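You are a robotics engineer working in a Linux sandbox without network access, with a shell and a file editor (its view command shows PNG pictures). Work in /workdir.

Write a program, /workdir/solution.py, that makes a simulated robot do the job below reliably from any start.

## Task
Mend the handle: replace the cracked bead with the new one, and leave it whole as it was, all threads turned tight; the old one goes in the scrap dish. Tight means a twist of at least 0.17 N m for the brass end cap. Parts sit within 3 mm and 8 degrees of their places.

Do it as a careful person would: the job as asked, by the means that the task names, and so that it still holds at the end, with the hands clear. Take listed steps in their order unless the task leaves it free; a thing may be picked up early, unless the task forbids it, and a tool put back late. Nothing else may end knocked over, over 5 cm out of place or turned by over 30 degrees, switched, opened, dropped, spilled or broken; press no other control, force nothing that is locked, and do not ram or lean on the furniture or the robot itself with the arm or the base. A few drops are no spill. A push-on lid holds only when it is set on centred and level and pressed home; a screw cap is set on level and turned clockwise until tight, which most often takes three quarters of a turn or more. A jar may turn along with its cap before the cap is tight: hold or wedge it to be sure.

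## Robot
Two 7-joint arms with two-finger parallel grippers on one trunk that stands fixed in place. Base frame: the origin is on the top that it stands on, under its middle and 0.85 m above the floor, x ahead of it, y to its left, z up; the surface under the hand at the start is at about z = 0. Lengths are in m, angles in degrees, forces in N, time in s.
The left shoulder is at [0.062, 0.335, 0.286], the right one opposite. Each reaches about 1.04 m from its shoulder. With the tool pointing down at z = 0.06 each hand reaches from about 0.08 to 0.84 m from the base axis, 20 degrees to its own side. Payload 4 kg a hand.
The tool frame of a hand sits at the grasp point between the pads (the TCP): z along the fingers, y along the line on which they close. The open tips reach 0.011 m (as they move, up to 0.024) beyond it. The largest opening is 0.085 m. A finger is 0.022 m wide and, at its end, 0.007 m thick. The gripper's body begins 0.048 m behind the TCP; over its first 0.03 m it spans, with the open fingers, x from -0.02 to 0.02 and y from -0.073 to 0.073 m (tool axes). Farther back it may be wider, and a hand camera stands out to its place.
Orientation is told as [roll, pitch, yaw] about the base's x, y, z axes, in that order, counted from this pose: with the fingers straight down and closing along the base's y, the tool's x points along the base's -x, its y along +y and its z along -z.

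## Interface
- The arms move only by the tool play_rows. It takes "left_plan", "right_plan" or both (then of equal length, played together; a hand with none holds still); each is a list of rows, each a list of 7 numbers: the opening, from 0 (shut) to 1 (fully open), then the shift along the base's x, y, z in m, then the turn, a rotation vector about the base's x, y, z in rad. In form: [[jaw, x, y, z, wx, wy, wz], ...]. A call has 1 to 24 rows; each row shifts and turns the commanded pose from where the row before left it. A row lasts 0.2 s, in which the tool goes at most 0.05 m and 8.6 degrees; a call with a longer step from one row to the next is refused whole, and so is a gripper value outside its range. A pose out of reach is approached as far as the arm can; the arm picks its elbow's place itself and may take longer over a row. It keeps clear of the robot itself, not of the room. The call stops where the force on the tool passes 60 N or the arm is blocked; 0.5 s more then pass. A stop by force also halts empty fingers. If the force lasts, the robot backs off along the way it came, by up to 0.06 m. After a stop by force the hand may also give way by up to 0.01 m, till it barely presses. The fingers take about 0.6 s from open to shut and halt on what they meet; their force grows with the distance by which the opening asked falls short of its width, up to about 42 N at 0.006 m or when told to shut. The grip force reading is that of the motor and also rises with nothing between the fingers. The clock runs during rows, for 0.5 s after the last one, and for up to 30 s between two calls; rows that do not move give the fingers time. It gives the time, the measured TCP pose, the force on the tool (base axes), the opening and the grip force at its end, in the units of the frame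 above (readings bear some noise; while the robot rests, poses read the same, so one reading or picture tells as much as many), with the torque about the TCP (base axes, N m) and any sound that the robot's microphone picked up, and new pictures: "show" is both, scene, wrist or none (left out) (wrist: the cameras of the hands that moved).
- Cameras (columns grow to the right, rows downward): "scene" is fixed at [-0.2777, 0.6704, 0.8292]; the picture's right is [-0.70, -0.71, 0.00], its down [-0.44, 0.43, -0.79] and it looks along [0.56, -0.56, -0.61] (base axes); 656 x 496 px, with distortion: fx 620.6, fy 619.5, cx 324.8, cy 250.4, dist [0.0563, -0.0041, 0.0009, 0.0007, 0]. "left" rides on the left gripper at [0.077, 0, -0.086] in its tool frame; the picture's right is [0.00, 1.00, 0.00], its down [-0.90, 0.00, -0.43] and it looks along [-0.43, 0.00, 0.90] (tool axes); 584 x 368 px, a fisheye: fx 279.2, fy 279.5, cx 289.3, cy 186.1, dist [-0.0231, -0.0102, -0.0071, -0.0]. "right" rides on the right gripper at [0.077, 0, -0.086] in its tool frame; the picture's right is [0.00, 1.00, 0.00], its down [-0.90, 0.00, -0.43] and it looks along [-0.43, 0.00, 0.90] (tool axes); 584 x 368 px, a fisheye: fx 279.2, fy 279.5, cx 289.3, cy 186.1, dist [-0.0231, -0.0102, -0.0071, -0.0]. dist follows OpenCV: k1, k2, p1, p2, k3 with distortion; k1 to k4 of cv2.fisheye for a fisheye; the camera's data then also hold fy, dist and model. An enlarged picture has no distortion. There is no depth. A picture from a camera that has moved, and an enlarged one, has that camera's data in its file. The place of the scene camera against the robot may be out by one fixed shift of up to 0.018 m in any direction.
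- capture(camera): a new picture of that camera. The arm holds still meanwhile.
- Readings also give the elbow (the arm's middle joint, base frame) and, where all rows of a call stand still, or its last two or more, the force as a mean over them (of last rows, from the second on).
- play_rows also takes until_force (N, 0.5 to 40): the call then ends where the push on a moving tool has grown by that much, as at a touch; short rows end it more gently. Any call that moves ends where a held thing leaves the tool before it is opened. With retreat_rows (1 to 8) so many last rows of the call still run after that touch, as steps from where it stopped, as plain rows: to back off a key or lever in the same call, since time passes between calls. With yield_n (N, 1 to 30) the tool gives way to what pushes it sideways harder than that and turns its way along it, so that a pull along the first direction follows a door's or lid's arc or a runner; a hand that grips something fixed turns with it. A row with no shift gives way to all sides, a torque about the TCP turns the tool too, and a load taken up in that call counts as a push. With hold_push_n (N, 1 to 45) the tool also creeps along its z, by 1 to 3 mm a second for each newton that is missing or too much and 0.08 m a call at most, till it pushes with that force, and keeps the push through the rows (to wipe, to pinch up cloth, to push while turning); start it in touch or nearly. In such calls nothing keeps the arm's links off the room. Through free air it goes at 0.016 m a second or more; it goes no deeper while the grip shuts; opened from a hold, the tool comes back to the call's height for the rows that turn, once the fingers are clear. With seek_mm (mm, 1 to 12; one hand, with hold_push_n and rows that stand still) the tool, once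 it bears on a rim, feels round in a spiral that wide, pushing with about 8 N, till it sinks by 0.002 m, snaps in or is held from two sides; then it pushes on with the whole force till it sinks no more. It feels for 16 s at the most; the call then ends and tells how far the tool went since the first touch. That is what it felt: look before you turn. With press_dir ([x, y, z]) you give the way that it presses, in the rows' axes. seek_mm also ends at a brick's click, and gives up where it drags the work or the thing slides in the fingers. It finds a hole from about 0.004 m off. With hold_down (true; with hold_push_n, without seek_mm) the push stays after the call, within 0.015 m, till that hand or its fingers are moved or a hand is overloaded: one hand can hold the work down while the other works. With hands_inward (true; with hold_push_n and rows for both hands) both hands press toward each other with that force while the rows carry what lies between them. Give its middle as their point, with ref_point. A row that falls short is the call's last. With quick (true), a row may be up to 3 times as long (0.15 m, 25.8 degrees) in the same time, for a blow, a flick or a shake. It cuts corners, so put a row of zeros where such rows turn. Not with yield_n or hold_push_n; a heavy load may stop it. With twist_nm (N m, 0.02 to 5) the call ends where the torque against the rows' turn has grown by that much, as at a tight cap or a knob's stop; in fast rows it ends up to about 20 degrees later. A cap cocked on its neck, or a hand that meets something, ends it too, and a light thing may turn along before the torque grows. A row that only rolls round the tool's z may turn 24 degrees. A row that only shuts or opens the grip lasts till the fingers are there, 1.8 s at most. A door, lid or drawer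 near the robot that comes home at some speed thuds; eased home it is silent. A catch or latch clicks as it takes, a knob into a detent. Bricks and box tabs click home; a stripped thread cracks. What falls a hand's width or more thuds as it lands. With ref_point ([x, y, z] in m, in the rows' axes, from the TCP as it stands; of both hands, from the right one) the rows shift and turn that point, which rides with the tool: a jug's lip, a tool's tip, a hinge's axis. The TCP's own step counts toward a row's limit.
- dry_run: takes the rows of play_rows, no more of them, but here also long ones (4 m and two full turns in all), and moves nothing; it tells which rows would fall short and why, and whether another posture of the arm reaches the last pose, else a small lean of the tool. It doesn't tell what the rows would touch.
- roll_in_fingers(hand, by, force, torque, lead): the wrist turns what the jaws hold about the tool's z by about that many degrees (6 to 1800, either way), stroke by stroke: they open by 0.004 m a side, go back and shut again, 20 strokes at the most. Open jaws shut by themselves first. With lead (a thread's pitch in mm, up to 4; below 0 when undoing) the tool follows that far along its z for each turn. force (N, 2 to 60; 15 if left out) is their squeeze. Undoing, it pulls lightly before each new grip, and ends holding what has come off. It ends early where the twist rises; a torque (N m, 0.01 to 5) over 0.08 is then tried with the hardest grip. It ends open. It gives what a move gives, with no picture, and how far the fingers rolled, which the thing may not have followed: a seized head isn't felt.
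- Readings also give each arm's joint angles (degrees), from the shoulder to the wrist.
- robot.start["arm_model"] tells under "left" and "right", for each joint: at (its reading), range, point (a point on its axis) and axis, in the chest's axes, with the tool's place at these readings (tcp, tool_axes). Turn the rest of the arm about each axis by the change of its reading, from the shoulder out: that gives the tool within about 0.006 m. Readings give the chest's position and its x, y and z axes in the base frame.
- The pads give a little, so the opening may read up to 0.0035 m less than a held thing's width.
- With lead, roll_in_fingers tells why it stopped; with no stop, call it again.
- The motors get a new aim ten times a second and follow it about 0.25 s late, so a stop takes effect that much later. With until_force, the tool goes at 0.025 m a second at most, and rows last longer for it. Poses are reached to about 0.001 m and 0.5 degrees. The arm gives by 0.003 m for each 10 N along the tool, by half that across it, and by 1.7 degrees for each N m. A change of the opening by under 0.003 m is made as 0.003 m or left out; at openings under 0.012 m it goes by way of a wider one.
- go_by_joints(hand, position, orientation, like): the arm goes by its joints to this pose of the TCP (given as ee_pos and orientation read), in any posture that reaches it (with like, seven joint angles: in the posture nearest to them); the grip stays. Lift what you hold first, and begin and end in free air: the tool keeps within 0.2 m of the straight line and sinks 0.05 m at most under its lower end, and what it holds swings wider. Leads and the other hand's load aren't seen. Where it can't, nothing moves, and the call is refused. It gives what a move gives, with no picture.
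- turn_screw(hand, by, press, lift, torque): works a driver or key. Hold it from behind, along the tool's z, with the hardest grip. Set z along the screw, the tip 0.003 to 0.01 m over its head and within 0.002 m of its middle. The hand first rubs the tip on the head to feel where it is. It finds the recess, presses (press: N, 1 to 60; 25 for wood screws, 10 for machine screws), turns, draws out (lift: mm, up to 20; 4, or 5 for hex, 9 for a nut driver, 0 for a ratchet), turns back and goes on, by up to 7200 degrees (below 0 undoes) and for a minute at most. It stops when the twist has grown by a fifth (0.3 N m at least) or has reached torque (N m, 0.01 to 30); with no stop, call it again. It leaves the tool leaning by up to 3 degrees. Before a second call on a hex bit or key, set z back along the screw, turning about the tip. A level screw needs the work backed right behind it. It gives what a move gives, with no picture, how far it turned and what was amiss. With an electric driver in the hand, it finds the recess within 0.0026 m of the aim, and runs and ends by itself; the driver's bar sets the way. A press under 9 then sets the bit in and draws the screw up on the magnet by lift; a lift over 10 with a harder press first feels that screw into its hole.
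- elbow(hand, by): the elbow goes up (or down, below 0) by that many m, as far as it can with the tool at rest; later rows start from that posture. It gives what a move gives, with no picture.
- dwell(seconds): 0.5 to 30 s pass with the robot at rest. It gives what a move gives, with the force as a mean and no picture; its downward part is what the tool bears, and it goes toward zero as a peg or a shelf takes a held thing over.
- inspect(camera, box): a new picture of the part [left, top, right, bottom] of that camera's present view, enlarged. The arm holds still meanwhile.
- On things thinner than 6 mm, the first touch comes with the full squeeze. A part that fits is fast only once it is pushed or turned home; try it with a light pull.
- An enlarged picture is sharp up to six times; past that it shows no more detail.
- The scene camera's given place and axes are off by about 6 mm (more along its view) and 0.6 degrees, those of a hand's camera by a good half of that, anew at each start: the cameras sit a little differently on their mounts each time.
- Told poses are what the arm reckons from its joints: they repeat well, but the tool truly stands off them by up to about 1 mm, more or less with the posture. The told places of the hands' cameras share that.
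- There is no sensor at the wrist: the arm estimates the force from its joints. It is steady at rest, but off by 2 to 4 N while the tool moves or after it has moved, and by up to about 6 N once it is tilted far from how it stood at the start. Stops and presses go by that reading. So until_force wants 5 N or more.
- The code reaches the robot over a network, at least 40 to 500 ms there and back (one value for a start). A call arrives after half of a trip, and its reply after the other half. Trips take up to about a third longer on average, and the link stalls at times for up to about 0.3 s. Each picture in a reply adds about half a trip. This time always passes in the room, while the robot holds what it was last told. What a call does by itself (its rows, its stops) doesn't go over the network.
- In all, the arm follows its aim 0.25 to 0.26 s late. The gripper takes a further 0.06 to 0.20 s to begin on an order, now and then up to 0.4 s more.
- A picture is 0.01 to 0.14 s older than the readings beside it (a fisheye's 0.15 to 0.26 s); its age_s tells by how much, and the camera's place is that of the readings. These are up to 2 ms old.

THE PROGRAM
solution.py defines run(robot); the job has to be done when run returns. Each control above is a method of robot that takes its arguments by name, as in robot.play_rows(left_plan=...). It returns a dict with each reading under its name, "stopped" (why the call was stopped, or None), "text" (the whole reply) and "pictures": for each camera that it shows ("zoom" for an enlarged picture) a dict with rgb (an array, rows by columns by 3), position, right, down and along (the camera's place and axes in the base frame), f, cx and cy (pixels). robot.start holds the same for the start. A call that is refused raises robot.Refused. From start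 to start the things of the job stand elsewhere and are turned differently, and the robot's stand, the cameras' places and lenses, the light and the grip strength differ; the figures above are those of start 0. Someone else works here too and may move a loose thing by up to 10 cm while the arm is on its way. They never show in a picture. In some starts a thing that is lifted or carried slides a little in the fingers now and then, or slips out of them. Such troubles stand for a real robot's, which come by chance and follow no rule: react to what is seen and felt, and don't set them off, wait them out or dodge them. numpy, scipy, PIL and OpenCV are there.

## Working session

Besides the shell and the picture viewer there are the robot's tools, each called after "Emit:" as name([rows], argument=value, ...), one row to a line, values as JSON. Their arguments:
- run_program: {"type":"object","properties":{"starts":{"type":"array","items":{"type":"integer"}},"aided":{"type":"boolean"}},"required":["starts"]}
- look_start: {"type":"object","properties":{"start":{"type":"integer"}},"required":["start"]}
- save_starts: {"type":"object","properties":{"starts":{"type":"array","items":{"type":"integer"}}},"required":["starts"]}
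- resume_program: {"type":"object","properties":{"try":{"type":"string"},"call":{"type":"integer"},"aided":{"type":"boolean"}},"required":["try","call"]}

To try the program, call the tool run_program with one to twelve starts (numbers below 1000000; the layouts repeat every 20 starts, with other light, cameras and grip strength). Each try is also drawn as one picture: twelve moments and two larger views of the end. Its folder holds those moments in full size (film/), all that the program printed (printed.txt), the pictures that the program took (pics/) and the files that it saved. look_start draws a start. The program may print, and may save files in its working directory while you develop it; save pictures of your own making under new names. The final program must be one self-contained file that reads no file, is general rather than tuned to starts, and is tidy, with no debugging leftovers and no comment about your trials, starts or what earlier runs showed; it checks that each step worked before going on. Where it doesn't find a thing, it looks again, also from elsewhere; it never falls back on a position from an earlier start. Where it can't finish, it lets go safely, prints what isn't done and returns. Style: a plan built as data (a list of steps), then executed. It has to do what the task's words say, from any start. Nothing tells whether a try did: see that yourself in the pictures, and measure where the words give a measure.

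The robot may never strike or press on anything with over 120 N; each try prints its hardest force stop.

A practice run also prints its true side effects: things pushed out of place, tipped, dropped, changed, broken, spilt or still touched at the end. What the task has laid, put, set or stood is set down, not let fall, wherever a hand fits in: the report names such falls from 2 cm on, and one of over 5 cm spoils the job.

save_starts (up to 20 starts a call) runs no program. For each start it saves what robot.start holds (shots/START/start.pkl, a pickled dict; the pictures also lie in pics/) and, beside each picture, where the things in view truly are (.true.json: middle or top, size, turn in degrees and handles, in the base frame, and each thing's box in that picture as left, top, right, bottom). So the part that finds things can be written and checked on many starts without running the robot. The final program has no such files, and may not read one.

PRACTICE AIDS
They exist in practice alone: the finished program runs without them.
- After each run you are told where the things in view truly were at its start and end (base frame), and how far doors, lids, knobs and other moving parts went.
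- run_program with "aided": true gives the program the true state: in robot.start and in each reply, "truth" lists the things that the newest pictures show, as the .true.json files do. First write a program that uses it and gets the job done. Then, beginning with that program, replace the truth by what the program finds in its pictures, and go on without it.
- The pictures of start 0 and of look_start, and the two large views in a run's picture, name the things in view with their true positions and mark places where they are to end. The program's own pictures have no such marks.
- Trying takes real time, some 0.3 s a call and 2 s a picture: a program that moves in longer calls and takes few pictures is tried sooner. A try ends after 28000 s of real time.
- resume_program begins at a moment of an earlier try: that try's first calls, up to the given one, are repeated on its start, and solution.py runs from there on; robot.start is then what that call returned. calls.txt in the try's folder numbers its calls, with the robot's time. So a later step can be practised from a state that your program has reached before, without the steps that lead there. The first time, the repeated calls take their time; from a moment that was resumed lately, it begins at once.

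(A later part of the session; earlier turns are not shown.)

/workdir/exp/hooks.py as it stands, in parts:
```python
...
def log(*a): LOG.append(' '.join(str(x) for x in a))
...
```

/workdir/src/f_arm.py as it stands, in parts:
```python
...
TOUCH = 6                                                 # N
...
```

```bash
cd /workdir; for s in 2 4 5 7 8 9 13 18; do echo "--- $s"; grep -n '!!' runs/016_start$s/log.txt | cut -c1-130 | uniq -f1 | head -14; done; grep -n 'leant\|go_by_j' runs/016_start*/log.txt | cut -c1-260
```

```text
--- 2
118:!! DROP at [217.7   2.2 258.1]
121:!! put the teal bead aside: the held thing left the tool (hook)
170:!! DROP at [277.9 150.8 163.3]
173:!! put the green bead aside: the held thing left the tool (hook)
223:!! put the new bead on the rod: the new bead is not where it was thought to be
326:!! DROP at [217.7   3.7 177.6]
447:!! The handle is mended.
--- 4
49:!! DROP at [254.2  44.8 300.4]
52:!! put the end cap aside: the held thing left the tool (hook)
243:!! DROP at [216.9   2.6 251.7]
246:!! put the green bead on the rod: the green bead slipped out of the fingers
539:!! The handle is mended.
--- 5
48:!! DROP at [184.  -22.9 299.7]
51:!! put the end cap aside: the held thing left the tool (hook)
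168:!! DROP at [217.6   1.5 160.9]
171:!! put the cracked bead into the scrap dish: the held thing left the tool (hook)
198:!! DROP at [286.6 -46.7 315.2]
201:!! put the cracked bead into the scrap dish: the held thing left the tool (hook)
327:!! put the green bead on the rod: the green bead is not where it was thought to be
705:!! put the end cap on the rod: stopped in row 9 (left hand): the held thing left the tool; the commanded pose is now the measu
755:!! put the end cap on the rod: the end cap is not where it was thought to be
819:!! The handle is mended.
--- 7
131:!! DROP at [228.5 145.8 313.9]
134:!! put the teal bead aside: the held thing left the tool (hook)
157:!! DROP at [235.9 175.2 265.5]
160:!! put the green bead aside: the held thing left the tool (hook)
222:!! DROP at [215.3  50.1 262.2]
225:!! put the new bead on the rod: the held thing left the tool (hook)
247:!! put the green bead on the rod: the hand cannot get at the green bead
500:!! Not done: put the green bead on the rod; put the teal bead on the rod; put the blue bead on the rod; put the purple bead on
--- 8
264:!! DROP at [ 192.8 -136.1   87.3]
267:!! put the teal bead on the rod: the held thing left the tool (hook)
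301:!! DROP at [216.6  51.5 259. ]
304:!! put the teal bead on the rod: the held thing left the tool (hook)
384:!! DROP at [202.4  42.5 244.3]
387:!! put the purple bead on the rod: the purple bead slipped out of the fingers
450:!! The handle is mended.
--- 9
119:!! DROP at [216.8   2.2 234.7]
122:!! put the teal bead aside: the held thing left the tool (hook)
171:!! DROP at [253.1 136.8 266. ]
174:!! put the green bead aside: the held thing left the tool (hook)
268:!! DROP at [216.1   0.8 258.9]
271:!! put the green bead on the rod: the held thing left the tool (hook)
435:!! The handle is mended.
--- 13
63:!! DROP at [116.7 -81.7 232. ]
66:!! put the end cap aside: the held thing left the tool (hook)
114:!! DROP at [249.1 156.5 300.6]
117:!! put the blue bead aside: the held thing left the tool (hook)
454:!! The handle is mended.
--- 18
92:!! DROP at [643.  235.4 246.9]
95:!! put the blue bead aside: the held thing left the tool (hook)
121:!! put the blue bead aside: the blue bead is not where it was thought to be
203:!! put the green bead aside: stopped in row 7 (left hand): the arm was blocked (upper arm on something outside); the commanded
238:!! put the cracked bead into the scrap dish: stopped in row 6 (left hand): the arm was blocked (upper arm on something outside
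277:!! put the cracked bead into the scrap dish: stopped in row 5 (left hand): the arm was blocked (upper arm on something outside
302:!! DROP at [499.1 165.4 310.8]
305:!! put the cracked bead into the scrap dish: the held thing left the tool (hook)
362:!! put the new bead on the rod: stopped in row 7 (left hand): the arm was blocked (upper arm on something outside); the comman
412:!! put the new bead on the rod: stopped in row 8 (left hand): the arm was blocked (upper arm on something outside); the comman
420:!! put the new bead on the rod: stopped in row 6 (left hand): the arm was blocked (upper arm on something outside); the comman
476:!! put the new bead on the rod: stopped in row 7 (left hand): the arm was blocked (upper arm on something outside); the comman
541:!! DROP at [644.2 238.  248.7]
544:!! put the green bead on the rod: the green bead slipped out of the fingers
runs/016_start13/log.txt:42:32 go_by_joints {'position': [0.12865942673976713, -0.09205529826053348, 0.36], 'orientation': [1.5105090293206533e-10, 39.99999999995998, -179.99999999976498]} t28/35 [128.4 -92.1 359.8] (h0 l40) F [1.8 0.1 1. ] op42.2 el0.68 q [  
runs/016_start13/log.txt:166:154 go_by_joints EXC it found no way there; nothing moved
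runs/016_start18/log.txt:202:178 play_rows  t378/895 [488.5 237.5 148.8] (h90 l51) F [-1.8  0.1 -3.3] op26.4 el0.55 q [  86   23   76 -132] the left upper arm leant on something, up to 53 N | hardest press of base, trunk or arm so far: 60 N | stops so far: 1 |
runs/016_start18/log.txt:208:183 play_rows  t386/906 [487.7 239.9  98.6] (h90 l52) F [-2.3 -2.4 -0.4] op26.4 el0.52 q [  86   21   72 -134] the left upper arm leant on something, up to 57 N | hardest press of base, trunk or arm so far: 60 N | stops so far: 1
runs/016_start18/log.txt:212:185 play_rows {'until_force': 10} t391/913 [485.7 302.3  45.9] (h90 l51) F [-0.5 -2.8 -4.4] op26.4 el0.50 q [  95   24   58 -136] the left upper arm leant on something, up to 40 N | hardest press of base, trunk or arm so far: 60 N 
runs/016_start18/log.txt:213:186 play_rows {'until_force': 6} t393/917 [486.2 302.6  33. ] (h90 l51) F [-2.2  0.4 -1.8] op26.4 el0.49 q [  95   23   56 -137] the left upper arm leant on something, up to 13 N | hardest press of base, trunk or arm so far: 60 N |
runs/016_start18/log.txt:214:187 play_rows  t395/919 [485.5 302.   32.8] (h90 l51) F [-2.8  0.8 -3.3] op42.0 el0.49 q [  95   23   56 -137] the left upper arm leant on something, up to 6 N | hardest press of base, trunk or arm so far: 60 N | stops so far: 1
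runs/016_start18/log.txt:215:188 play_rows  t397/921 [486.8 243.5  99.8] (h90 l51) F [-4.2  0.8 -2.8] op42.0 el0.52 q [  88   21   70 -133] the left upper arm leant on something, up to 39 N | hardest press of base, trunk or arm so far: 60 N | stops so far: 1
runs/016_start18/log.txt:219:191 play_rows  t400/925 [485.  239.7 299.8] (h90 l51) F [-4.   0.1 -2.9] op42.0 el0.62 q [  78   26   92 -121] the left upper arm leant on something, up to 39 N | hardest press of base, trunk or arm so far: 60 N | stops so far: 1
runs/016_start18/log.txt:237:213 play_rows  t427/964 [500.5 154.1 186.2] (h80 l51) F [-1.4 -0.3 -1.8] op26.4 el0.56 q [  77   25   83 -128] the left upper arm leant on something, up to 52 N | hardest press of base, trunk or arm so far: 63 N | stops so far: 2 |
runs/016_start18/log.txt:240:214 play_rows  t429/965 [501.  154.1 186.7] (h81 l50) F [-1.3 -0.4 -1.9] op26.4 el0.56 q [  77   25   83 -128] the left upper arm leant on something, up to 11 N | hardest press of base, trunk or arm so far: 63 N | stops so far: 2
runs/016_start18/log.txt:241:215 play_rows  t432/970 [501.1 154.7 299.2] (h80 l51) F [-2.2  0.3 -4. ] op26.4 el0.59 q [  69   27   95 -119] the left upper arm leant on something, up to 8 N | hardest press of base, trunk or arm so far: 63 N | stops so far: 2
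runs/016_start18/log.txt:250:226 play_rows  t442/984 [499.  153.9 192. ] (h80 l51) F [-1.7 -2.2 -2.5] op26.4 el0.56 q [  77   25   83 -128] the left upper arm leant on something, up to 51 N | hardest press of base, trunk or arm so far: 63 N | stops so far: 3 |
runs/016_start18/log.txt:253:227 play_rows  t444/986 [499.1 153.8 192.8] (h80 l51) F [-2.7 -2.1 -1.9] op26.4 el0.56 q [  77   25   82 -128] the left upper arm leant on something, up to 10 N | hardest press of base, trunk or arm so far: 63 N | stops so far: 3
runs/016_start18/log.txt:254:228 play_rows  t446/990 [498.6 154.  299.2] (h80 l51) F [-2.3 -0.3 -3.3] op26.4 el0.59 q [  70   27   94 -119] the left upper arm leant on something, up to 8 N | hardest press of base, trunk or arm so far: 63 N | stops so far: 3
runs/016_start18/log.txt:263:239 play_rows  t457/1008 [498.1 152.6 193.3] (h80 l51) F [-5.8  0.3 -1.8] op26.4 el0.56 q [  77   24   83 -127] the left upper arm leant on something, up to 53 N | hardest press of base, trunk or arm so far: 65 N | stops so far: 4 
runs/016_start18/log.txt:266:240 play_rows  t458/1009 [498.4 152.4 193.9] (h80 l51) F [-5.8 -0.1 -1.9] op26.4 el0.56 q [  77   24   83 -127] the left upper arm leant on something, up to 9 N | hardest press of base, trunk or arm so far: 65 N | stops so far: 4
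runs/016_start18/log.txt:267:241 play_rows  t461/1013 [498.5 153.1 299.6] (h80 l51) F [-0.9  0.6 -2.8] op26.4 el0.59 q [  70   26   94 -119] the left upper arm leant on something, up to 9 N | hardest press of base, trunk or arm so far: 65 N | stops so far: 4
runs/016_start18/log.txt:276:252 play_rows  t472/1027 [497.2 154.  197. ] (h80 l51) F [-1.7 -0.4 -3.2] op26.4 el0.56 q [  78   24   83 -126] the left upper arm leant on something, up to 53 N | hardest press of base, trunk or arm so far: 66 N | stops so far: 5 
runs/016_start18/log.txt:279:253 play_rows  t473/1028 [497.4 153.9 197.8] (h80 l51) F [-1.6 -0.2 -2.8] op26.4 el0.56 q [  77   24   83 -126] the left upper arm leant on something, up to 8 N | hardest press of base, trunk or arm so far: 66 N | stops so far: 5
runs/016_start18/log.txt:280:254 play_rows  t476/1031 [497.3 154.  300.2] (h80 l51) F [-3.2 -0.8 -4.2] op26.4 el0.59 q [  70   26   94 -118] the left upper arm leant on something, up to 7 N | hardest press of base, trunk or arm so far: 66 N | stops so far: 5
runs/016_start18/log.txt:289:265 play_rows  t486/1042 [497.  153.8 198.3] (h80 l51) F [-3.  -1.  -3.3] op26.4 el0.56 q [  77   23   83 -126] the left upper arm leant on something, up to 53 N | hardest press of base, trunk or arm so far: 66 N | stops so far: 6 
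runs/016_start18/log.txt:292:266 play_rows  t488/1044 [497.4 153.7 199. ] (h80 l51) F [-3.1 -1.  -3.2] op26.4 el0.56 q [  77   23   83 -126] the left upper arm leant on something, up to 9 N | hardest press of base, trunk or arm so far: 66 N | stops so far: 6
runs/016_start18/log.txt:293:267 play_rows  t490/1048 [497.2 153.2 299.5] (h80 l51) F [-3.6 -0.3 -4.7] op26.4 el0.59 q [  70   26   94 -118] the left upper arm leant on something, up to 8 N | hardest press of base, trunk or arm so far: 66 N | stops so far: 6
runs/016_start18/log.txt:361:337 play_rows  t576/1147 [653.5 391.3 103.6] (h51 l50) F [-0.6 -1.  -1.3] op42.0 el0.50 q [105  13  11 -84] the left upper arm leant on something, up to 70 N | hardest press of base, trunk or arm so far: 68 N | stops so far: 7 | st
runs/016_start18/log.txt:369:344 play_rows  t587/1155 [645.1 388.2 107.4] (h51 l50) F [-2.9  0.2 -1.3] op42.0 el0.50 q [106  11  11 -83] the left upper arm leant on something, up to 73 N | hardest press of base, trunk or arm so far: 70 N | stops so far: 8 | st
runs/016_start18/log.txt:372:345 play_rows  t588/1156 [644.8 392.  107.7] (h52 l50) F [-2.6 -0.6 -2. ] op42.0 el0.50 q [106  10  10 -83] the left upper arm leant on something, up to 39 N | hardest press of base, trunk or arm so far: 70 N | stops so far: 8
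runs/016_start18/log.txt:373:346 play_rows  t589/1157 [644.8 392.1 107.7] (h52 l50) F [-2.6 -0.7 -2. ] op42.0 el0.50 q [106  10  10 -83] the left upper arm leant on something, up to 32 N | hardest press of base, trunk or arm so far: 70 N | stops so far: 8
runs/016_start18/log.txt:374:347 play_rows  t593/1159 [645.3 387.8 300.1] (h51 l50) F [-2.8  0.7 -3.3] op42.0 el0.62 q [ 97  16  34 -70] the left upper arm leant on something, up to 35 N | hardest press of base, trunk or arm so far: 70 N | stops so far: 8
runs/016_start18/log.txt:377:351 play_rows  t598/1164 [646.3 386.3  98.4] (h51 l50) F [ 1.1 -3.2 -1.8] op42.0 el0.49 q [106   8  10 -81] the left upper arm leant on something, up to 69 N | hardest press of base, trunk or arm so far: 70 N | stops so far: 9 | st
runs/016_start18/log.txt:380:352 play_rows  t599/1165 [645.1 392.8  95.9] (h51 l50) F [-2.9  2.  -3.2] op42.0 el0.49 q [106   8   9 -81] the left upper arm leant on something, up to 48 N | hardest press of base, trunk or arm so far: 70 N | stops so far: 9
runs/016_start18/log.txt:381:353 play_rows  t600/1166 [645.1 392.8  96. ] (h52 l50) F [-2.8  2.  -3.3] op42.0 el0.49 q [106   8   9 -81] the left upper arm leant on something, up to 37 N | hardest press of base, trunk or arm so far: 70 N | stops so far: 9
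runs/016_start18/log.txt:382:354 play_rows  t602/1168 [651.7 406.6 100.5] (h52 l50) F [-3.2  0.9 -0.2] op42.0 el0.49 q [105   8  10 -79] the left upper arm leant on something, up to 61 N | hardest press of base, trunk or arm so far: 70 N | stops so far: 10 | s
runs/016_start18/log.txt:387:361 play_rows  t611/1177 [649.5 389.  139.3] (h51 l50) F [-3.2 -0.1 -1.4] op42.0 el0.53 q [106   8  13 -76] the left upper arm leant on something, up to 66 N | hardest press of base, trunk or arm so far: 70 N | stops so far: 11 | s
runs/016_start18/log.txt:395:368 play_rows  t621/1188 [645.9 388.6 129.7] (h52 l50) F [-1.2  2.   3.7] op42.0 el0.52 q [106   5  12 -76] the left upper arm leant on something, up to 68 N | hardest press of base, trunk or arm so far: 70 N | stops so far: 12 | s
runs/016_start18/log.txt:398:369 play_rows  t622/1189 [646.3 389.7 131.4] (h52 l50) F [-1.   0.3 -2.6] op42.0 el0.52 q [106   5  12 -76] the left upper arm leant on something, up to 44 N | hardest press of base, trunk or arm so far: 70 N | stops so far: 12
runs/016_start18/log.txt:399:370 play_rows  t623/1191 [646.4 389.6 131.4] (h52 l50) F [-1.   0.6 -2.5] op42.0 el0.52 q [106   5  12 -76] the left upper arm leant on something, up to 21 N | hardest press of base, trunk or arm so far: 70 N | stops so far: 12
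runs/016_start18/log.txt:400:371 play_rows  t627/1194 [645.7 388.6 298.3] (h52 l50) F [-1.1  0.4 -2.1] op42.0 el0.61 q [ 97  11  32 -66] the left upper arm leant on something, up to 24 N | hardest press of base, trunk or arm so far: 70 N | stops so far: 12
runs/016_start18/log.txt:403:375 play_rows  t632/1199 [650.  392.3 140.4] (h51 l50) F [-0.9  0.2 -2.1] op42.0 el0.53 q [105   4  13 -73] the left upper arm leant on something, up to 67 N | hardest press of base, trunk or arm so far: 70 N | stops so far: 13 | s
runs/016_start18/log.txt:411:382 play_rows  t642/1207 [646.5 387.7 132.7] (h52 l50) F [-1.9  3.7  3.6] op42.0 el0.52 q [106   2  13 -73] the left upper arm leant on something, up to 68 N | hardest press of base, trunk or arm so far: 70 N | stops so far: 14 | s
runs/016_start18/log.txt:414:383 play_rows  t643/1209 [646.1 389.4 132.8] (h52 l50) F [-4.4 -0.3 -2.9] op42.0 el0.52 q [106   2  13 -73] the left upper arm leant on something, up to 37 N | hardest press of base, trunk or arm so far: 70 N | stops so far: 14
runs/016_start18/log.txt:415:384 play_rows  t644/1210 [646.1 389.4 132.8] (h52 l50) F [-4.3 -0.3 -2.9] op42.0 el0.52 q [106   2  13 -73] the left upper arm leant on something, up to 20 N | hardest press of base, trunk or arm so far: 70 N | stops so far: 14
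runs/016_start18/log.txt:416:385 play_rows  t648/1212 [646.  387.9 299.6] (h52 l50) F [-2.3  0.4 -2.4] op42.0 el0.61 q [ 97   8  33 -64] the left upper arm leant on something, up to 23 N | hardest press of base, trunk or arm so far: 70 N | stops so far: 14
runs/016_start18/log.txt:419:389 play_rows  t653/1216 [649.9 392.5 148.7] (h51 l50) F [ 0.3 -1.7 -3.4] op42.0 el0.53 q [105   2  14 -70] the left upper arm leant on something, up to 64 N | hardest press of base, trunk or arm so far: 70 N | stops so far: 15 | s
runs/016_start18/log.txt:424:392 play_rows  t659/1221 [649.4 392.1 299.5] (h51 l50) F [-1.3  0.1 -2.5] op42.0 el0.61 q [ 96   7  32 -63] the left upper arm leant on something, up to 5 N | hardest press of base, trunk or arm so far: 70 N | stops so far: 15
runs/016_start18/log.txt:427:396 play_rows  t663/1225 [648.2 389.7 146. ] (h52 l50) F [0.3 3.8 8. ] op42.0 el0.52 q [106   0  14 -70] the left upper arm leant on something, up to 72 N | hardest press of base, trunk or arm so far: 71 N | stops so far: 16 | stop
runs/016_start18/log.txt:430:397 play_rows  t664/1226 [648.3 390.2 147. ] (h52 l50) F [-2.3  1.7 -2.3] op42.0 el0.52 q [106   0  13 -70] the left upper arm leant on something, up to 52 N | hardest press of base, trunk or arm so far: 71 N | stops so far: 16
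runs/016_start18/log.txt:431:398 play_rows  t665/1227 [648.2 390.3 147. ] (h52 l50) F [-2.2  1.5 -2.3] op42.0 el0.52 q [106   0  13 -70] the left upper arm leant on something, up to 23 N | hardest press of base, trunk or arm so far: 71 N | stops so far: 16
runs/016_start18/log.txt:432:399 play_rows  t669/1229 [647.9 390.  299.7] (h52 l50) F [-0.7 -0.2 -1.9] op42.0 el0.61 q [ 97   6  32 -62] the left upper arm leant on something, up to 25 N | hardest press of base, trunk or arm so far: 71 N | stops so far: 16
runs/016_start18/log.txt:435:403 play_rows  t673/1234 [647.  385.7 149.5] (h52 l50) F [-2.2  2.3  0. ] op42.0 el0.52 q [105   0  15 -69] the left upper arm leant on something, up to 67 N | hardest press of base, trunk or arm so far: 71 N | stops so far: 17 | s
runs/016_start18/log.txt:438:404 play_rows  t674/1235 [646.6 386.4 150.4] (h52 l50) F [-2.7 -1.6 -1.7] op42.0 el0.53 q [105   0  15 -69] the left upper arm leant on something, up to 37 N | hardest press of base, trunk or arm so far: 71 N | stops so far: 17
runs/016_start18/log.txt:439:405 play_rows  t675/1236 [646.6 386.5 150.4] (h52 l50) F [-2.6 -1.6 -1.8] op42.0 el0.53 q [105   0  15 -69] the left upper arm leant on something, up to 24 N | hardest press of base, trunk or arm so far: 71 N | stops so far: 17
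runs/016_start18/log.txt:440:406 play_rows  t678/1240 [645.9 386.3 299.1] (h52 l50) F [-1.3  0.1 -2.4] op42.0 el0.60 q [ 96   5  33 -61] the left upper arm leant on something, up to 24 N | hardest press of base, trunk or arm so far: 71 N | stops so far: 17
runs/016_start18/log.txt:443:410 play_rows  t682/1243 [647.8 381.1 154. ] (h51 l50) F [-0.5 -0.9 -3.4] op42.0 el0.53 q [105   0  15 -68] the left upper arm leant on something, up to 68 N | hardest press of base, trunk or arm so far: 71 N | stops so far: 18 | s
runs/016_start18/log.txt:446:411 play_rows  t684/1245 [647.8 381.6 154.2] (h51 l49) F [-3.7  1.4 -1.4] op42.0 el0.53 q [105   0  15 -67] the left upper arm leant on something, up to 30 N | hardest press of base, trunk or arm so far: 71 N | stops so far: 18
runs/016_start18/log.txt:447:412 play_rows  t685/1246 [647.8 381.7 154.2] (h51 l49) F [-3.7  1.5 -1.3] op42.0 el0.53 q [105   0  15 -67] the left upper arm leant on something, up to 17 N | hardest press of base, trunk or arm so far: 71 N | stops so far: 18
runs/016_start18/log.txt:448:413 play_rows  t688/1248 [648.1 380.8 300.4] (h51 l49) F [-2.2  1.8 -1.5] op42.0 el0.61 q [ 96   5  33 -60] the left upper arm leant on something, up to 17 N | hardest press of base, trunk or arm so far: 71 N | stops so far: 18
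runs/016_start18/log.txt:451:417 play_rows  t693/1252 [647.8 391.4 160.5] (h51 l50) F [-1.3  1.1 -1.3] op42.0 el0.53 q [105   0  15 -66] the left upper arm leant on something, up to 65 N | hardest press of base, trunk or arm so far: 71 N | stops so far: 19 | s
runs/016_start18/log.txt:454:418 play_rows  t694/1254 [647.7 391.5 160.5] (h51 l50) F [-1.4  1.2 -1.3] op42.0 el0.53 q [105   0  15 -66] the left upper arm leant on something, up to 5 N | hardest press of base, trunk or arm so far: 71 N | stops so far: 19
runs/016_start18/log.txt:455:419 play_rows  t695/1255 [647.7 391.5 160.5] (h51 l50) F [-1.2  1.2 -1.5] op42.0 el0.53 q [106   0  15 -66] the left upper arm leant on something, up to 5 N | hardest press of base, trunk or arm so far: 71 N | stops so far: 19
runs/016_start18/log.txt:456:420 play_rows  t699/1258 [647.3 391.4 299.9] (h51 l50) F [-1.7  0.3 -3.7] op42.0 el0.61 q [ 97   4  32 -60] the left upper arm leant on something, up to 7 N | hardest press of base, trunk or arm so far: 71 N | stops so far: 19
runs/016_start18/log.txt:459:424 play_rows  t702/1262 [647.1 386.7 153.6] (h52 l50) F [-1.1  2.2  3.1] op42.0 el0.53 q [106  -2  14 -67] the left upper arm leant on something, up to 68 N | hardest press of base, trunk or arm so far: 71 N | stops so far: 20 | s
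runs/016_start18/log.txt:462:425 play_rows  t704/1264 [646.8 387.8 155. ] (h52 l50) F [-3.7 -0.9 -1.7] op42.0 el0.53 q [106  -2  14 -67] the left upper arm leant on something, up to 42 N | hardest press of base, trunk or arm so far: 71 N | stops so far: 20
runs/016_start18/log.txt:463:426 play_rows  t705/1265 [646.8 387.9 155.1] (h52 l50) F [-3.7 -1.  -1.6] op42.0 el0.53 q [106  -2  14 -67] the left upper arm leant on something, up to 23 N | hardest press of base, trunk or arm so far: 71 N | stops so far: 20
runs/016_start18/log.txt:464:427 play_rows  t708/1268 [647.  386.8 298.1] (h52 l50) F [-1.9  0.4 -2.8] op42.0 el0.60 q [ 97   3  32 -60] the left upper arm leant on something, up to 23 N | hardest press of base, trunk or arm so far: 71 N | stops so far: 20
runs/016_start18/log.txt:467:431 play_rows  t713/1274 [648.3 392.3 163.7] (h52 l50) F [-2.1  0.9 -2.6] op42.0 el0.54 q [105  -2  15 -65] the left upper arm leant on something, up to 66 N | hardest press of base, trunk or arm so far: 71 N | stops so far: 21 | s
runs/016_start18/log.txt:472:434 play_rows  t718/1279 [647.8 392.3 300.5] (h52 l50) F [-1.7 -0.2 -2.5] op42.0 el0.61 q [ 97   3  32 -59] the left upper arm leant on something, up to 4 N | hardest press of base, trunk or arm so far: 71 N | stops so far: 21
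runs/016_start18/log.txt:475:438 play_rows  t724/1285 [648.  399.6 158.3] (h52 l50) F [-0.9  0.3 -1.5] op42.0 el0.53 q [105  -3  15 -65] the left upper arm leant on something, up to 69 N | hardest press of base, trunk or arm so far: 71 N | stops so far: 22 | s
runs/016_start18/log.txt:478:439 play_rows  t725/1286 [647.9 400.1 158.6] (h52 l50) F [-0.5  0.  -1.6] op42.0 el0.53 q [105  -3  14 -64] the left upper arm leant on something, up to 7 N | hardest press of base, trunk or arm so far: 71 N | stops so far: 22
runs/016_start18/log.txt:479:440 play_rows  t726/1287 [647.9 400.1 158.6] (h52 l50) F [-0.6 -0.1 -1.6] op42.0 el0.53 q [105  -3  14 -64] the left upper arm leant on something, up to 6 N | hardest press of base, trunk or arm so far: 71 N | stops so far: 22
runs/016_start18/log.txt:480:441 play_rows  t729/1290 [647.7 399.7 300.1] (h52 l50) F [-0.3  0.3 -2.4] op42.0 el0.60 q [ 97   2  32 -58] the left upper arm leant on something, up to 8 N | hardest press of base, trunk or arm so far: 71 N | stops so far: 22
runs/016_start18/log.txt:518:481 play_rows  t794/1395 [474.2 243.5  99.2] (h80 l50) F [-2.8 -0.2 -0.6] op42.0 el0.55 q [  98   28   61 -135] the left upper arm leant on something, up to 12 N | hardest press of base, trunk or arm so far: 71 N | stops so far: 22
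runs/016_start18/log.txt:521:485 play_rows  t797/1399 [473.8 242.9  99.6] (h80 l50) F [-2.8  1.7 -1.8] op42.0 el0.55 q [  97   28   61 -135] the left upper arm leant on something, up to 9 N | hardest press of base, trunk or arm so far: 71 N | stops so far: 22
runs/016_start18/log.txt:522:486 play_rows  t800/1402 [484.2 302.5  49.8] (h80 l50) F [-4.1 -0.7 -1.8] op42.0 el0.52 q [ 103   32   49 -138] the left upper arm leant on something, up to 23 N | hardest press of base, trunk or arm so far: 71 N | stops so far: 22
runs/016_start18/log.txt:525:488 play_rows {'until_force': 8} t803/1406 [484.7 302.7  34.4] (h80 l50) F [-2.2 -0.5 -3. ] op42.0 el0.51 q [ 103   32   48 -139] the left upper arm leant on something, up to 30 N | hardest press of base, trunk or arm so far: 71 N 
runs/016_start18/log.txt:526:489 play_rows  t804/1408 [484.4 304.6  34.3] (h80 l50) F [-3.5  1.3 -2.4] op26.9 el0.51 q [ 104   32   47 -140] the left upper arm leant on something, up to 33 N | hardest press of base, trunk or arm so far: 71 N | stops so far: 22
runs/016_start18/log.txt:527:490 play_rows  t806/1412 [473.2 242.8  99.9] (h79 l50) F [-1.8  1.1 -3.9] op26.9 el0.55 q [  98   29   61 -137] the left upper arm leant on something, up to 41 N | hardest press of base, trunk or arm so far: 71 N | stops so far: 22
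runs/016_start18/log.txt:529:492 play_rows  t809/1416 [472.5 241.8 299.3] (h80 l50) F [-1.7  0.4 -4.8] op26.9 el0.64 q [  88   32   85 -121] the left upper arm leant on something, up to 6 N | hardest press of base, trunk or arm so far: 71 N | stops so far: 22
runs/016_start4/log.txt:491:473 go_by_joints {'position': [0.2532013680296923, 0.1357038546571035, 0.36], 'orientation': [-2.5208313072156283e-09, -3.203576808469822e-08, -120.00000000000307]} t832/1580 [252.7 135.6 359.8] (h60 l0) F [ 1.1 -0.2  1.5] op42.3 el
runs/016_start5/log.txt:279:258 go_by_joints EXC it found no way there; nothing moved
runs/016_start7/log.txt:97:90 go_by_joints EXC it found no way there; nothing moved
runs/016_start7/log.txt:125:120 go_by_joints EXC it found no way there; nothing moved
```

```bash
cd /workdir; cat > exp/lg.sh <<'E'
#!/bin/sh
# lg.sh run start from to [width] : condensed log
sed -n "$3,$4p" runs/$1_start$2/log.txt | grep -v ' inspect \| capture \|find_blobs' | sed -e 's/play_rows *//; s/ t[0-9]*\/[0-9]* / /; s/F \[[^]]*\] //; s/left hand would fall short//; s/(1 is at the shoulder)//; s/another posture of the arm reaches the last pose/AP/; s/; the commanded pose is now the measured one//; s/stopped in row \([0-9]*\) (left hand): the force on the tool changed by as much as was asked/TOUCH\1/; s/\.[0-9]\([] ]\)/\1/g; s/  */ /g' | cut -c1-${5:-130}
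E
chmod +x exp/lg.sh; exp/lg.sh 016 7 157 186; exp/lg.sh 016 7 243 262; echo; exp/lg.sh 016 7 88 100;  echo; exp/lg.sh 016 4 484 492; exp/lg.sh 016 5 274 281;  exp/lg.sh 016 13 34 43; exp/lg.sh 016 13 161 167
```

```text
!! DROP at [235 175 265]
154 [235 175 198] (h-170 l52) op38 el0.63 q [107 -15 85 156] heard: thud
155 [236 174 198] (h-170 l52) op0 el0.63 q [106 -15 85 156] 
!! put the green bead aside: the held thing left the tool (hook)
== recover
156 [236 174 198] (h-170 l52) op0 el0.63 q [106 -15 85 156] 
157 [236 174 198] (h-170 l52) op42 el0.63 q [106 -15 85 156] 
158 [235 175. 300] (h-170 l52) op42 el0.67 q [100 -17 101 151] 
== search green bead
 fit_part green bead [121 318 14] ax[1 0] s0.87 true [123. 326. 12.] tilt 173 yaw 122.0
== unthread cracked bead
163 [215 51 299] (h-170 l52) op42 el0.65 q [ 94 -26 95 137] 
165 [215 51 144] (h-170 l52) op42 el0.59 q [102 -22 74 147] 
 fit_part cracked bead [206 49 124] ax[ 0 -0] s0.71 true [208. 50. 124.] tilt 0 yaw -90.0
167 [215 51 136] (h-170 l52) op42 el0.58 q [103 -23 73 148] 
168 [215 51 136] (h-170 l52) op26 el0.58 q [102 -22 74 148] 
169 [215 50 269] (h-170 l52) op26 el0.64 q [ 96 -25 91 140] 
== scrap
== find_dish
171 [215 51 300] (h-170 l52) op26 el0.65 q [ 93 -26 95 137] 
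173 [318 -21 320] (h-140 l40) op26 el0.67 q [ 86 -31 83 114] 
175 [318 -20 319] (h-140 l40) op26 el0.67 q [ 86 -31 84 115] 
 find_rectangle [232 -94 21. ] ax[0. 0.] s0.61 yaw0
229 [188. 307 299] (h170 l50) op42 el0.69 q [110 2 102 170] 
230 dry : row 3, 4, 5, 6 (row 3: the arm would meet the robot's body; short by 0.011 m and 0 degrees; AP)
231 dry : row 1, 2 (row 1: the arm would meet the robot's body; short by 0.04 m and 0 degrees; AP)
232 dry : row 3, 4, 5, 6 (row 3: the arm would meet the robot's body; short by 0.011 m and 0 degrees; AP)
!! put the green bead on the rod: the hand cannot get at the green bead
== recover
233 [188 307 299] (h170 l50) op42 el0.69 q [110 2 102 170] 
234 [188 307 299] (h170 l50) op42 el0.69 q [110 2 102 170] 
235 [188 307 299] (h170 l50) op42 el0.69 q [110 2 102 170] 
== search green bead
 fit_part green bead [121 320 11] ax[ 2 -1. ] s0.88 true [123. 326. 12.] tilt 173 yaw 122.0
== fetch green bead
238 [188 307 299] (h170 l50) op42 el0.69 q [110 2 102 170] 
239 dry : row 1, 2 (row 1: the arm would meet the robot's body; short by 0.032 m and 0 degrees; AP)
240 dry : row 3, 4 (row 3: the arm would meet the robot's body; short by 0.01 m and 0 degrees; AP)
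241 dry : row 1, 2 (row 1: the arm would meet the robot's body; short by 0.032 m and 0 degrees; AP)

 fit_part blue bead [207 50 186] ax[-0 -0. ] s0.77 true [208. 50. 186.] tilt 0 yaw -90.0
83 [202 43 199] (h50 l52) op42 el0.62 q [ 98 29 88 -154] 
84 [202 43 199] (h50 l52) op26 el0.62 q [ 98 29 89 -154] 
85 [201 43 268] (h50 l52) op26 el0.64 q [ 94 29 98 -149] 
== set_aside
86 dry : row 1, 2 (row 1: the arm would meet the robot's body; short by 0.156 m and 11 degrees; AP)
87 [201 43 299] (h50 l52) op26 el0.65 q [ 92 30 102 -147] 
88 dry : row 1, 2 (row 1: the arm would meet the robot's body; short by 0.076 m and 9 degrees; no clear posture reaches the last p
89 [201 43 360] (h50 l52) op26 el0.67 q [ 85 31 110 -141] 
90 go_by_joints EXC it found no way there; nothing moved
93 [231. 102. 330] (h80 l48) op26 el0.66 q [ 87 18 108 -150] 
95 [260 161 299] (h110 l53) op26 el0.64 q [ 89 9 109 -156] 
97 [260. 160 97] (h110 l52) op26 el0.55 q [ 98 4 81 -161] 

 fit_part end cap [252 135 14] ax[-0 -0] s0.88 yaw92 true [252. 136. 26.] tilt 0 yaw -88.0
== fetch end cap
468 [162 115 77] (h12 l65) op42 el0.37 q [ 127 -12 41 -107] 
469 dry : row 1, 2 (row 1: the arm would meet the robot's body; short by 0.093 m and 71 degrees; AP)
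470 [162 115 300. ] (h12 l65) op42 el0.52 q [122 11 62 -95] 
471 dry : row 1, 2 (row 1: the arm would meet the robot's body; short by 0.042 m and 36 degrees; AP)
472 [162 115 360] (h13 l65) op42 el0.55 q [117 17 69 -91] 
473 go_by_joints {'position': [0.2532013680296923, 0.1357038546571035, 0.36], 'orientation': [-2.5208313072156283e-09, -3.20357680
475 [253 135 129] (h60 l0) op42 el0.70 q [ 132 0 35 -105] 
253 [ 163 -143. 103] (h-0 l50) op42 el0.56 q [ 97 59 69 -147] 
254 dry : row 1, 2 (row 1: the arm would meet the robot's body; short by 0.242 m and 21 degrees; AP)
255 [ 162 -142 300] (h-0 l50) op42 el0.65 q [ 87 52 86 -124] 
256 dry : row 1, 2 (row 1: the arm would meet the robot's body; short by 0.207 m and 19 degrees; no clear posture reaches the last
257 [ 163 -143 359] (h-0 l50) op42 el0.66 q [ 81 51 92 -117] 
258 go_by_joints EXC it found no way there; nothing moved
261 [150 -2 330. ] (h40 l42) op42 el0.67 q [ 85 28 103 -142] 
263 [137 137. 300] (h80 l50) op42 el0.67 q [ 100 11 104 -165] 
 fit_part new bead [ 99 174 20] ax[0 0] s0.88 true [ 99. 174. 20.] tilt 0 yaw 41.0
 cracked_share 0.000
== find_dish
29 dry : row 1, 2 (row 1: the arm would meet the robot's body; short by 0.132 m and 8 degrees; AP)
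30 dry : row 1, 2 (row 1: the arm would meet the robot's body; short by 0.132 m and 8 degrees; AP)
31 [ 77. 193 359] (h10 l25) op42 el0.68 q [ 114 14 94 -119] 
32 go_by_joints {'position': [0.12865942673976713, -0.09205529826053348, 0.36], 'orientation': [1.5105090293206533e-10, 39.9999999
34 [129 -91 320] (h-0 l40) op42 el0.68 q [ 91 38 83 -117] 
== set_aside
150 dry : row 1, 2 (row 1: the arm would meet the robot's body; short by 0.162 m and 11 degrees; AP)
151 [201 43 300] (h50 l52) op26 el0.65 q [ 92 27 100 -143] 
152 dry : row 1, 2 (row 1: the arm would meet the robot's body; short by 0.084 m and 10 degrees; AP)
153 [201 43 359] (h50 l52) op26 el0.66 q [ 86 29 108 -138] 
154 go_by_joints EXC it found no way there; nothing moved
155 dry : row 1, 2 (row 1: joint 6 at its end ; short by 0.254 m and 95 degrees; AP)
```

```bash
cd /workdir; grep -n '^==\|see_grip end' runs/016_start5/log.txt | sed -n '30,200p' | sed 's/== //; s/  */ /g; s/end cap//' | cut -c1-70 | tr '\n' '|'; echo; grep -n 'F \[[^]]*[1-9][0-9]\.' runs/016_start[2-9]/log.txt runs/016_start13/log.txt | cut -c9-200 | head
```

```text
292:thread|311:fetch green bead|328:recover|332:search green bead|338:fetch green bead|351:thread|371:fetch teal bead|384:thread|403:fetch blue bead|416:thread|434:fetch purple bead|452:thread|472:fetch |492:set_aside|499: see_grip  [-1.5 -0.2 22.7] ax[68.9 0.5] s0.72|508:fetch |524:set_aside|530: see_grip  [-1.1 -0.3 21.4] ax[64.2 -1. ] s0.68|539:fetch |555:set_aside|561: see_grip  [-1.6 -0.5 21.9] ax[63.6 -0.5] s0.68|570:fetch |586:set_aside|592: see_grip  [-1.3 -0.6 21.2] ax[63. 1.3] s0.74|601:fetch |617:set_aside|623: see_grip  [-1.7 -0.3 23.1] ax[62.7 -0.5] s0.72|632:fetch |646:set_aside|652: see_grip  [-1.2 -0.4 22.4] ax[65. 0.2] s0.75|659:fetch |673:set_aside|681: see_grip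  [ 1.2 -0.4 20.7] ax[65.2 0.1] s0.81|688:fetch |706:recover|710:search |716:fetch |735:set_aside|746: see_grip  [ 9.1 -0.1 14.8] ax[66.4 0.2] s0.88|756:recover|760:search |766:fetch |781:screw_on|788: see_grip  [-1.1 -0.3 21.9] ax[0.5 0.1] s0.75|802:look_into_dish|803:find_dish|813:inspect_handle|
```

```bash
cd /workdir; exp/lg.sh 016 5 472 570 | grep -v 'dry\|op2[0-9].*op2' | grep 'fit_part\|see_grip\|==\|until\|elbow' | cut -c1-125; exp/lg.sh 016 5 659 760 | grep 'fit_part\|see_grip\|==\|until\|!!' | cut -c1-125
```

```text
== fetch end cap
 fit_part end cap None true [261. -61. 19.] tilt 108 yaw -17.0
 fit_part end cap [258 -70 22] ax[ 9 69] s0.66 yaw173 true [261. -61. 19.] tilt 108 yaw -17.0
 fit_part end cap [259. -70 22] ax[ 8 71] s0.71 yaw172 true [261. -61. 19.] tilt 108 yaw -17.0
 fit_part end cap [258 -71 22] ax[ 7 73] s0.76 yaw-15 true [261. -61. 19.] tilt 108 yaw -17.0
476 {'until_force': 8} [261 -73 41] (h83 l9) op42 el0.57 q [ 95 -23 53 -120] 
== set_aside
 fit_part end cap [ 110 -124. 107] ax[89 -0] s0.72 yaw-90 true [ 122. -125. 109.] tilt 94 yaw -92.0
 see_grip end cap [-1 -0 22] ax[68 0] s0.72
488 {'until_force': 10} [ 131 -118 59] (h3 l22) op24 el0.59 q [ 98 13 47 -100] 
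489 {'until_force': 6} [ 131 -117 41] (h3 l22) op24 el0.58 q [ 98 13 45 -101] TOUCH13; the commanded pose now lies on the row
 fit_part end cap None true [ 154. -111. 18.] tilt 113 yaw -98.0
 fit_part end cap [ 143 -108 22] ax[ 62 -14. ] s0.57 yaw59 true [ 154. -111. 18.] tilt 113 yaw -98.0
== fetch end cap
 fit_part end cap [ 144. -108 23] ax[ 62 -12] s0.72 yaw75 true [ 154. -111. 18.] tilt 113 yaw -98.0
 fit_part end cap [ 144 -108 21] ax[ 65 -15] s0.59 yaw77 true [ 154. -111. 18.] tilt 113 yaw -98.0
 fit_part end cap [ 143 -108 21] ax[ 66. -11] s0.79 yaw81 true [ 154. -111. 18.] tilt 113 yaw -98.0
506 {'until_force': 8} [ 141 -112 41] (h-9 l15) op42 el0.58 q [ 95 5 49 -68] 
== set_aside
 fit_part end cap [ 99 -123 104] ax[ 76 -13] s0.68 yaw76 true [ 111. -127. 106.] tilt 92 yaw -102.0
 see_grip end cap [-1 -0 21] ax[64 -1. ] s0.68
516 {'until_force': 10} [ 129 -118 56] (h-9 l29) op25 el0.58 q [ 97 34 54 -105] 
517 {'until_force': 6} [ 129 -119. 39] (h-9 l29) op25 el0.57 q [ 97 34 52 -106] TOUCH11; the commanded pose now lies on the r
 fit_part end cap None true [ 153. -120. 18.] tilt 113 yaw -99.0
 fit_part end cap [ 142 -117. 23] ax[ 63 -12] s0.72 yaw77 true [ 153. -120. 18.] tilt 113 yaw -99.0
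== fetch end cap
 fit_part end cap [ 143 -117 24] ax[ 63 -12] s0.71 yaw77 true [ 153. -120. 18.] tilt 113 yaw -99.0
 fit_part end cap [ 143 -118 26] ax[ 61 -13] s0.62 yaw47 true [ 153. -120. 18.] tilt 113 yaw -99.0
 fit_part end cap [ 142 -116 21. ] ax[ 66 -11] s0.77 yaw81 true [ 153. -120. 18.] tilt 113 yaw -99.0
534 {'until_force': 8} [ 140 -121 42] (h-9 l15) op41 el0.58 q [ 93 17 52 -79] 
== set_aside
 fit_part end cap [ 98 -123 104] ax[ 76 -13] s0.68 yaw76 true [ 109. -127. 105.] tilt 92 yaw -102.0
 see_grip end cap [-1 -0 21] ax[63 -0] s0.68
544 {'until_force': 10} [ 130. -118 56] (h-9 l30) op24 el0.58 q [ 97 35 55 -107] 
545 {'until_force': 6} [ 129 -118 40. ] (h-9 l30) op24 el0.57 q [ 97 36 53 -108] TOUCH13; the commanded pose now lies on the 
 fit_part end cap None true [ 154. -119. 18.] tilt 113 yaw -99.0
 fit_part end cap [ 143 -116 22] ax[ 64 -11] s0.79 yaw81 true [ 154. -119. 18.] tilt 113 yaw -99.0
== fetch end cap
== fetch end cap
 fit_part end cap [ 140. -114 20] ax[82. 8.] s0.86 yaw98 true [ 152. -113. 21.] tilt 90 yaw -82.0
 fit_part end cap [ 139 -114 20] ax[82. 8.] s0.86 yaw98 true [ 152. -113. 21.] tilt 90 yaw -82.0
646 {'until_force': 8} [ 146. -114 41] (h8 l25) op42 el0.58 q [ 99 -23 45 -53] 
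== set_aside
 fit_part end cap [205. 128 69] ax[0 0] s0.81 yaw87 true [205. 128. 81.] tilt 0 yaw -93.0
 see_grip end cap [ 1 -0 20] ax[65 0] s0.81
658 {'until_force': 10} [258. 134 45] (h9 l65) op24 el0.36 q [ 140 29 12 -152] 
659 {'until_force': 6} [258 135 29. ] (h9 l65) op24 el0.35 q [ 139 27 11 -153] TOUCH11; the commanded pose now lies on the ro
 fit_part end cap [276 138 14] ax[-0 -0] s0.89 yaw88 true [277. 138. 26.] tilt 0 yaw -92.0
== fetch end cap
 fit_part end cap [276 137 13] ax[-0 0] s0.91 yaw89 true [277. 138. 26.] tilt 0 yaw -92.0
 fit_part end cap [276 137 14. ] ax[0 0] s0.88 yaw88 true [277. 138. 26.] tilt 0 yaw -92.0
680 {'until_force': 8} [275 137 34] (h130 l0) op42 el0.65 q [ 136 -39 17 -131] 
!! put the end cap on the rod: stopped in row 9 (left hand): the held thing left the tool
== recover
== search end cap
 fit_part end cap [256 136 17] ax[-49 -30] s0.75 yaw-21 true [248. 131. 18.] tilt 114 yaw -56.0
== fetch end cap
 fit_part end cap [256 136 22] ax[-51 -29] s0.82 yaw-57 true [248. 131. 18.] tilt 114 yaw -56.0
 fit_part end cap [256 136 22] ax[-51. -29] s0.85 yaw-56 true [248. 131. 18.] tilt 114 yaw -56.0
710 {'until_force': 8} [249 140. 38] (h-52 l52) op41 el0.45 q [144 83 85 -54] 
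== set_aside
 fit_part end cap [203 123 77] ax[1 0] s0.88 yaw72 true [203. 123. 90.] tilt 2 yaw 72.0
 see_grip end cap [ 9 -0 14] ax[66 0] s0.88
727 {'until_force': 10} [259 134 40] (h12 l67) op24 el0.33 q [ 137 -6 16 -117] 
728 {'until_force': 6} [259 134 28] (h12 l67) op24 el0.31 q [ 136 -7 15 -118] TOUCH9; the commanded pose now lies on the row'
 fit_part end cap None true [276. 138. 26.] tilt 0 yaw 67.0
 fit_part end cap None true [276. 138. 26.] tilt 0 yaw 67.0
!! put the end cap on the rod: the end cap is not where it was thought to be
== recover
== search end cap
```

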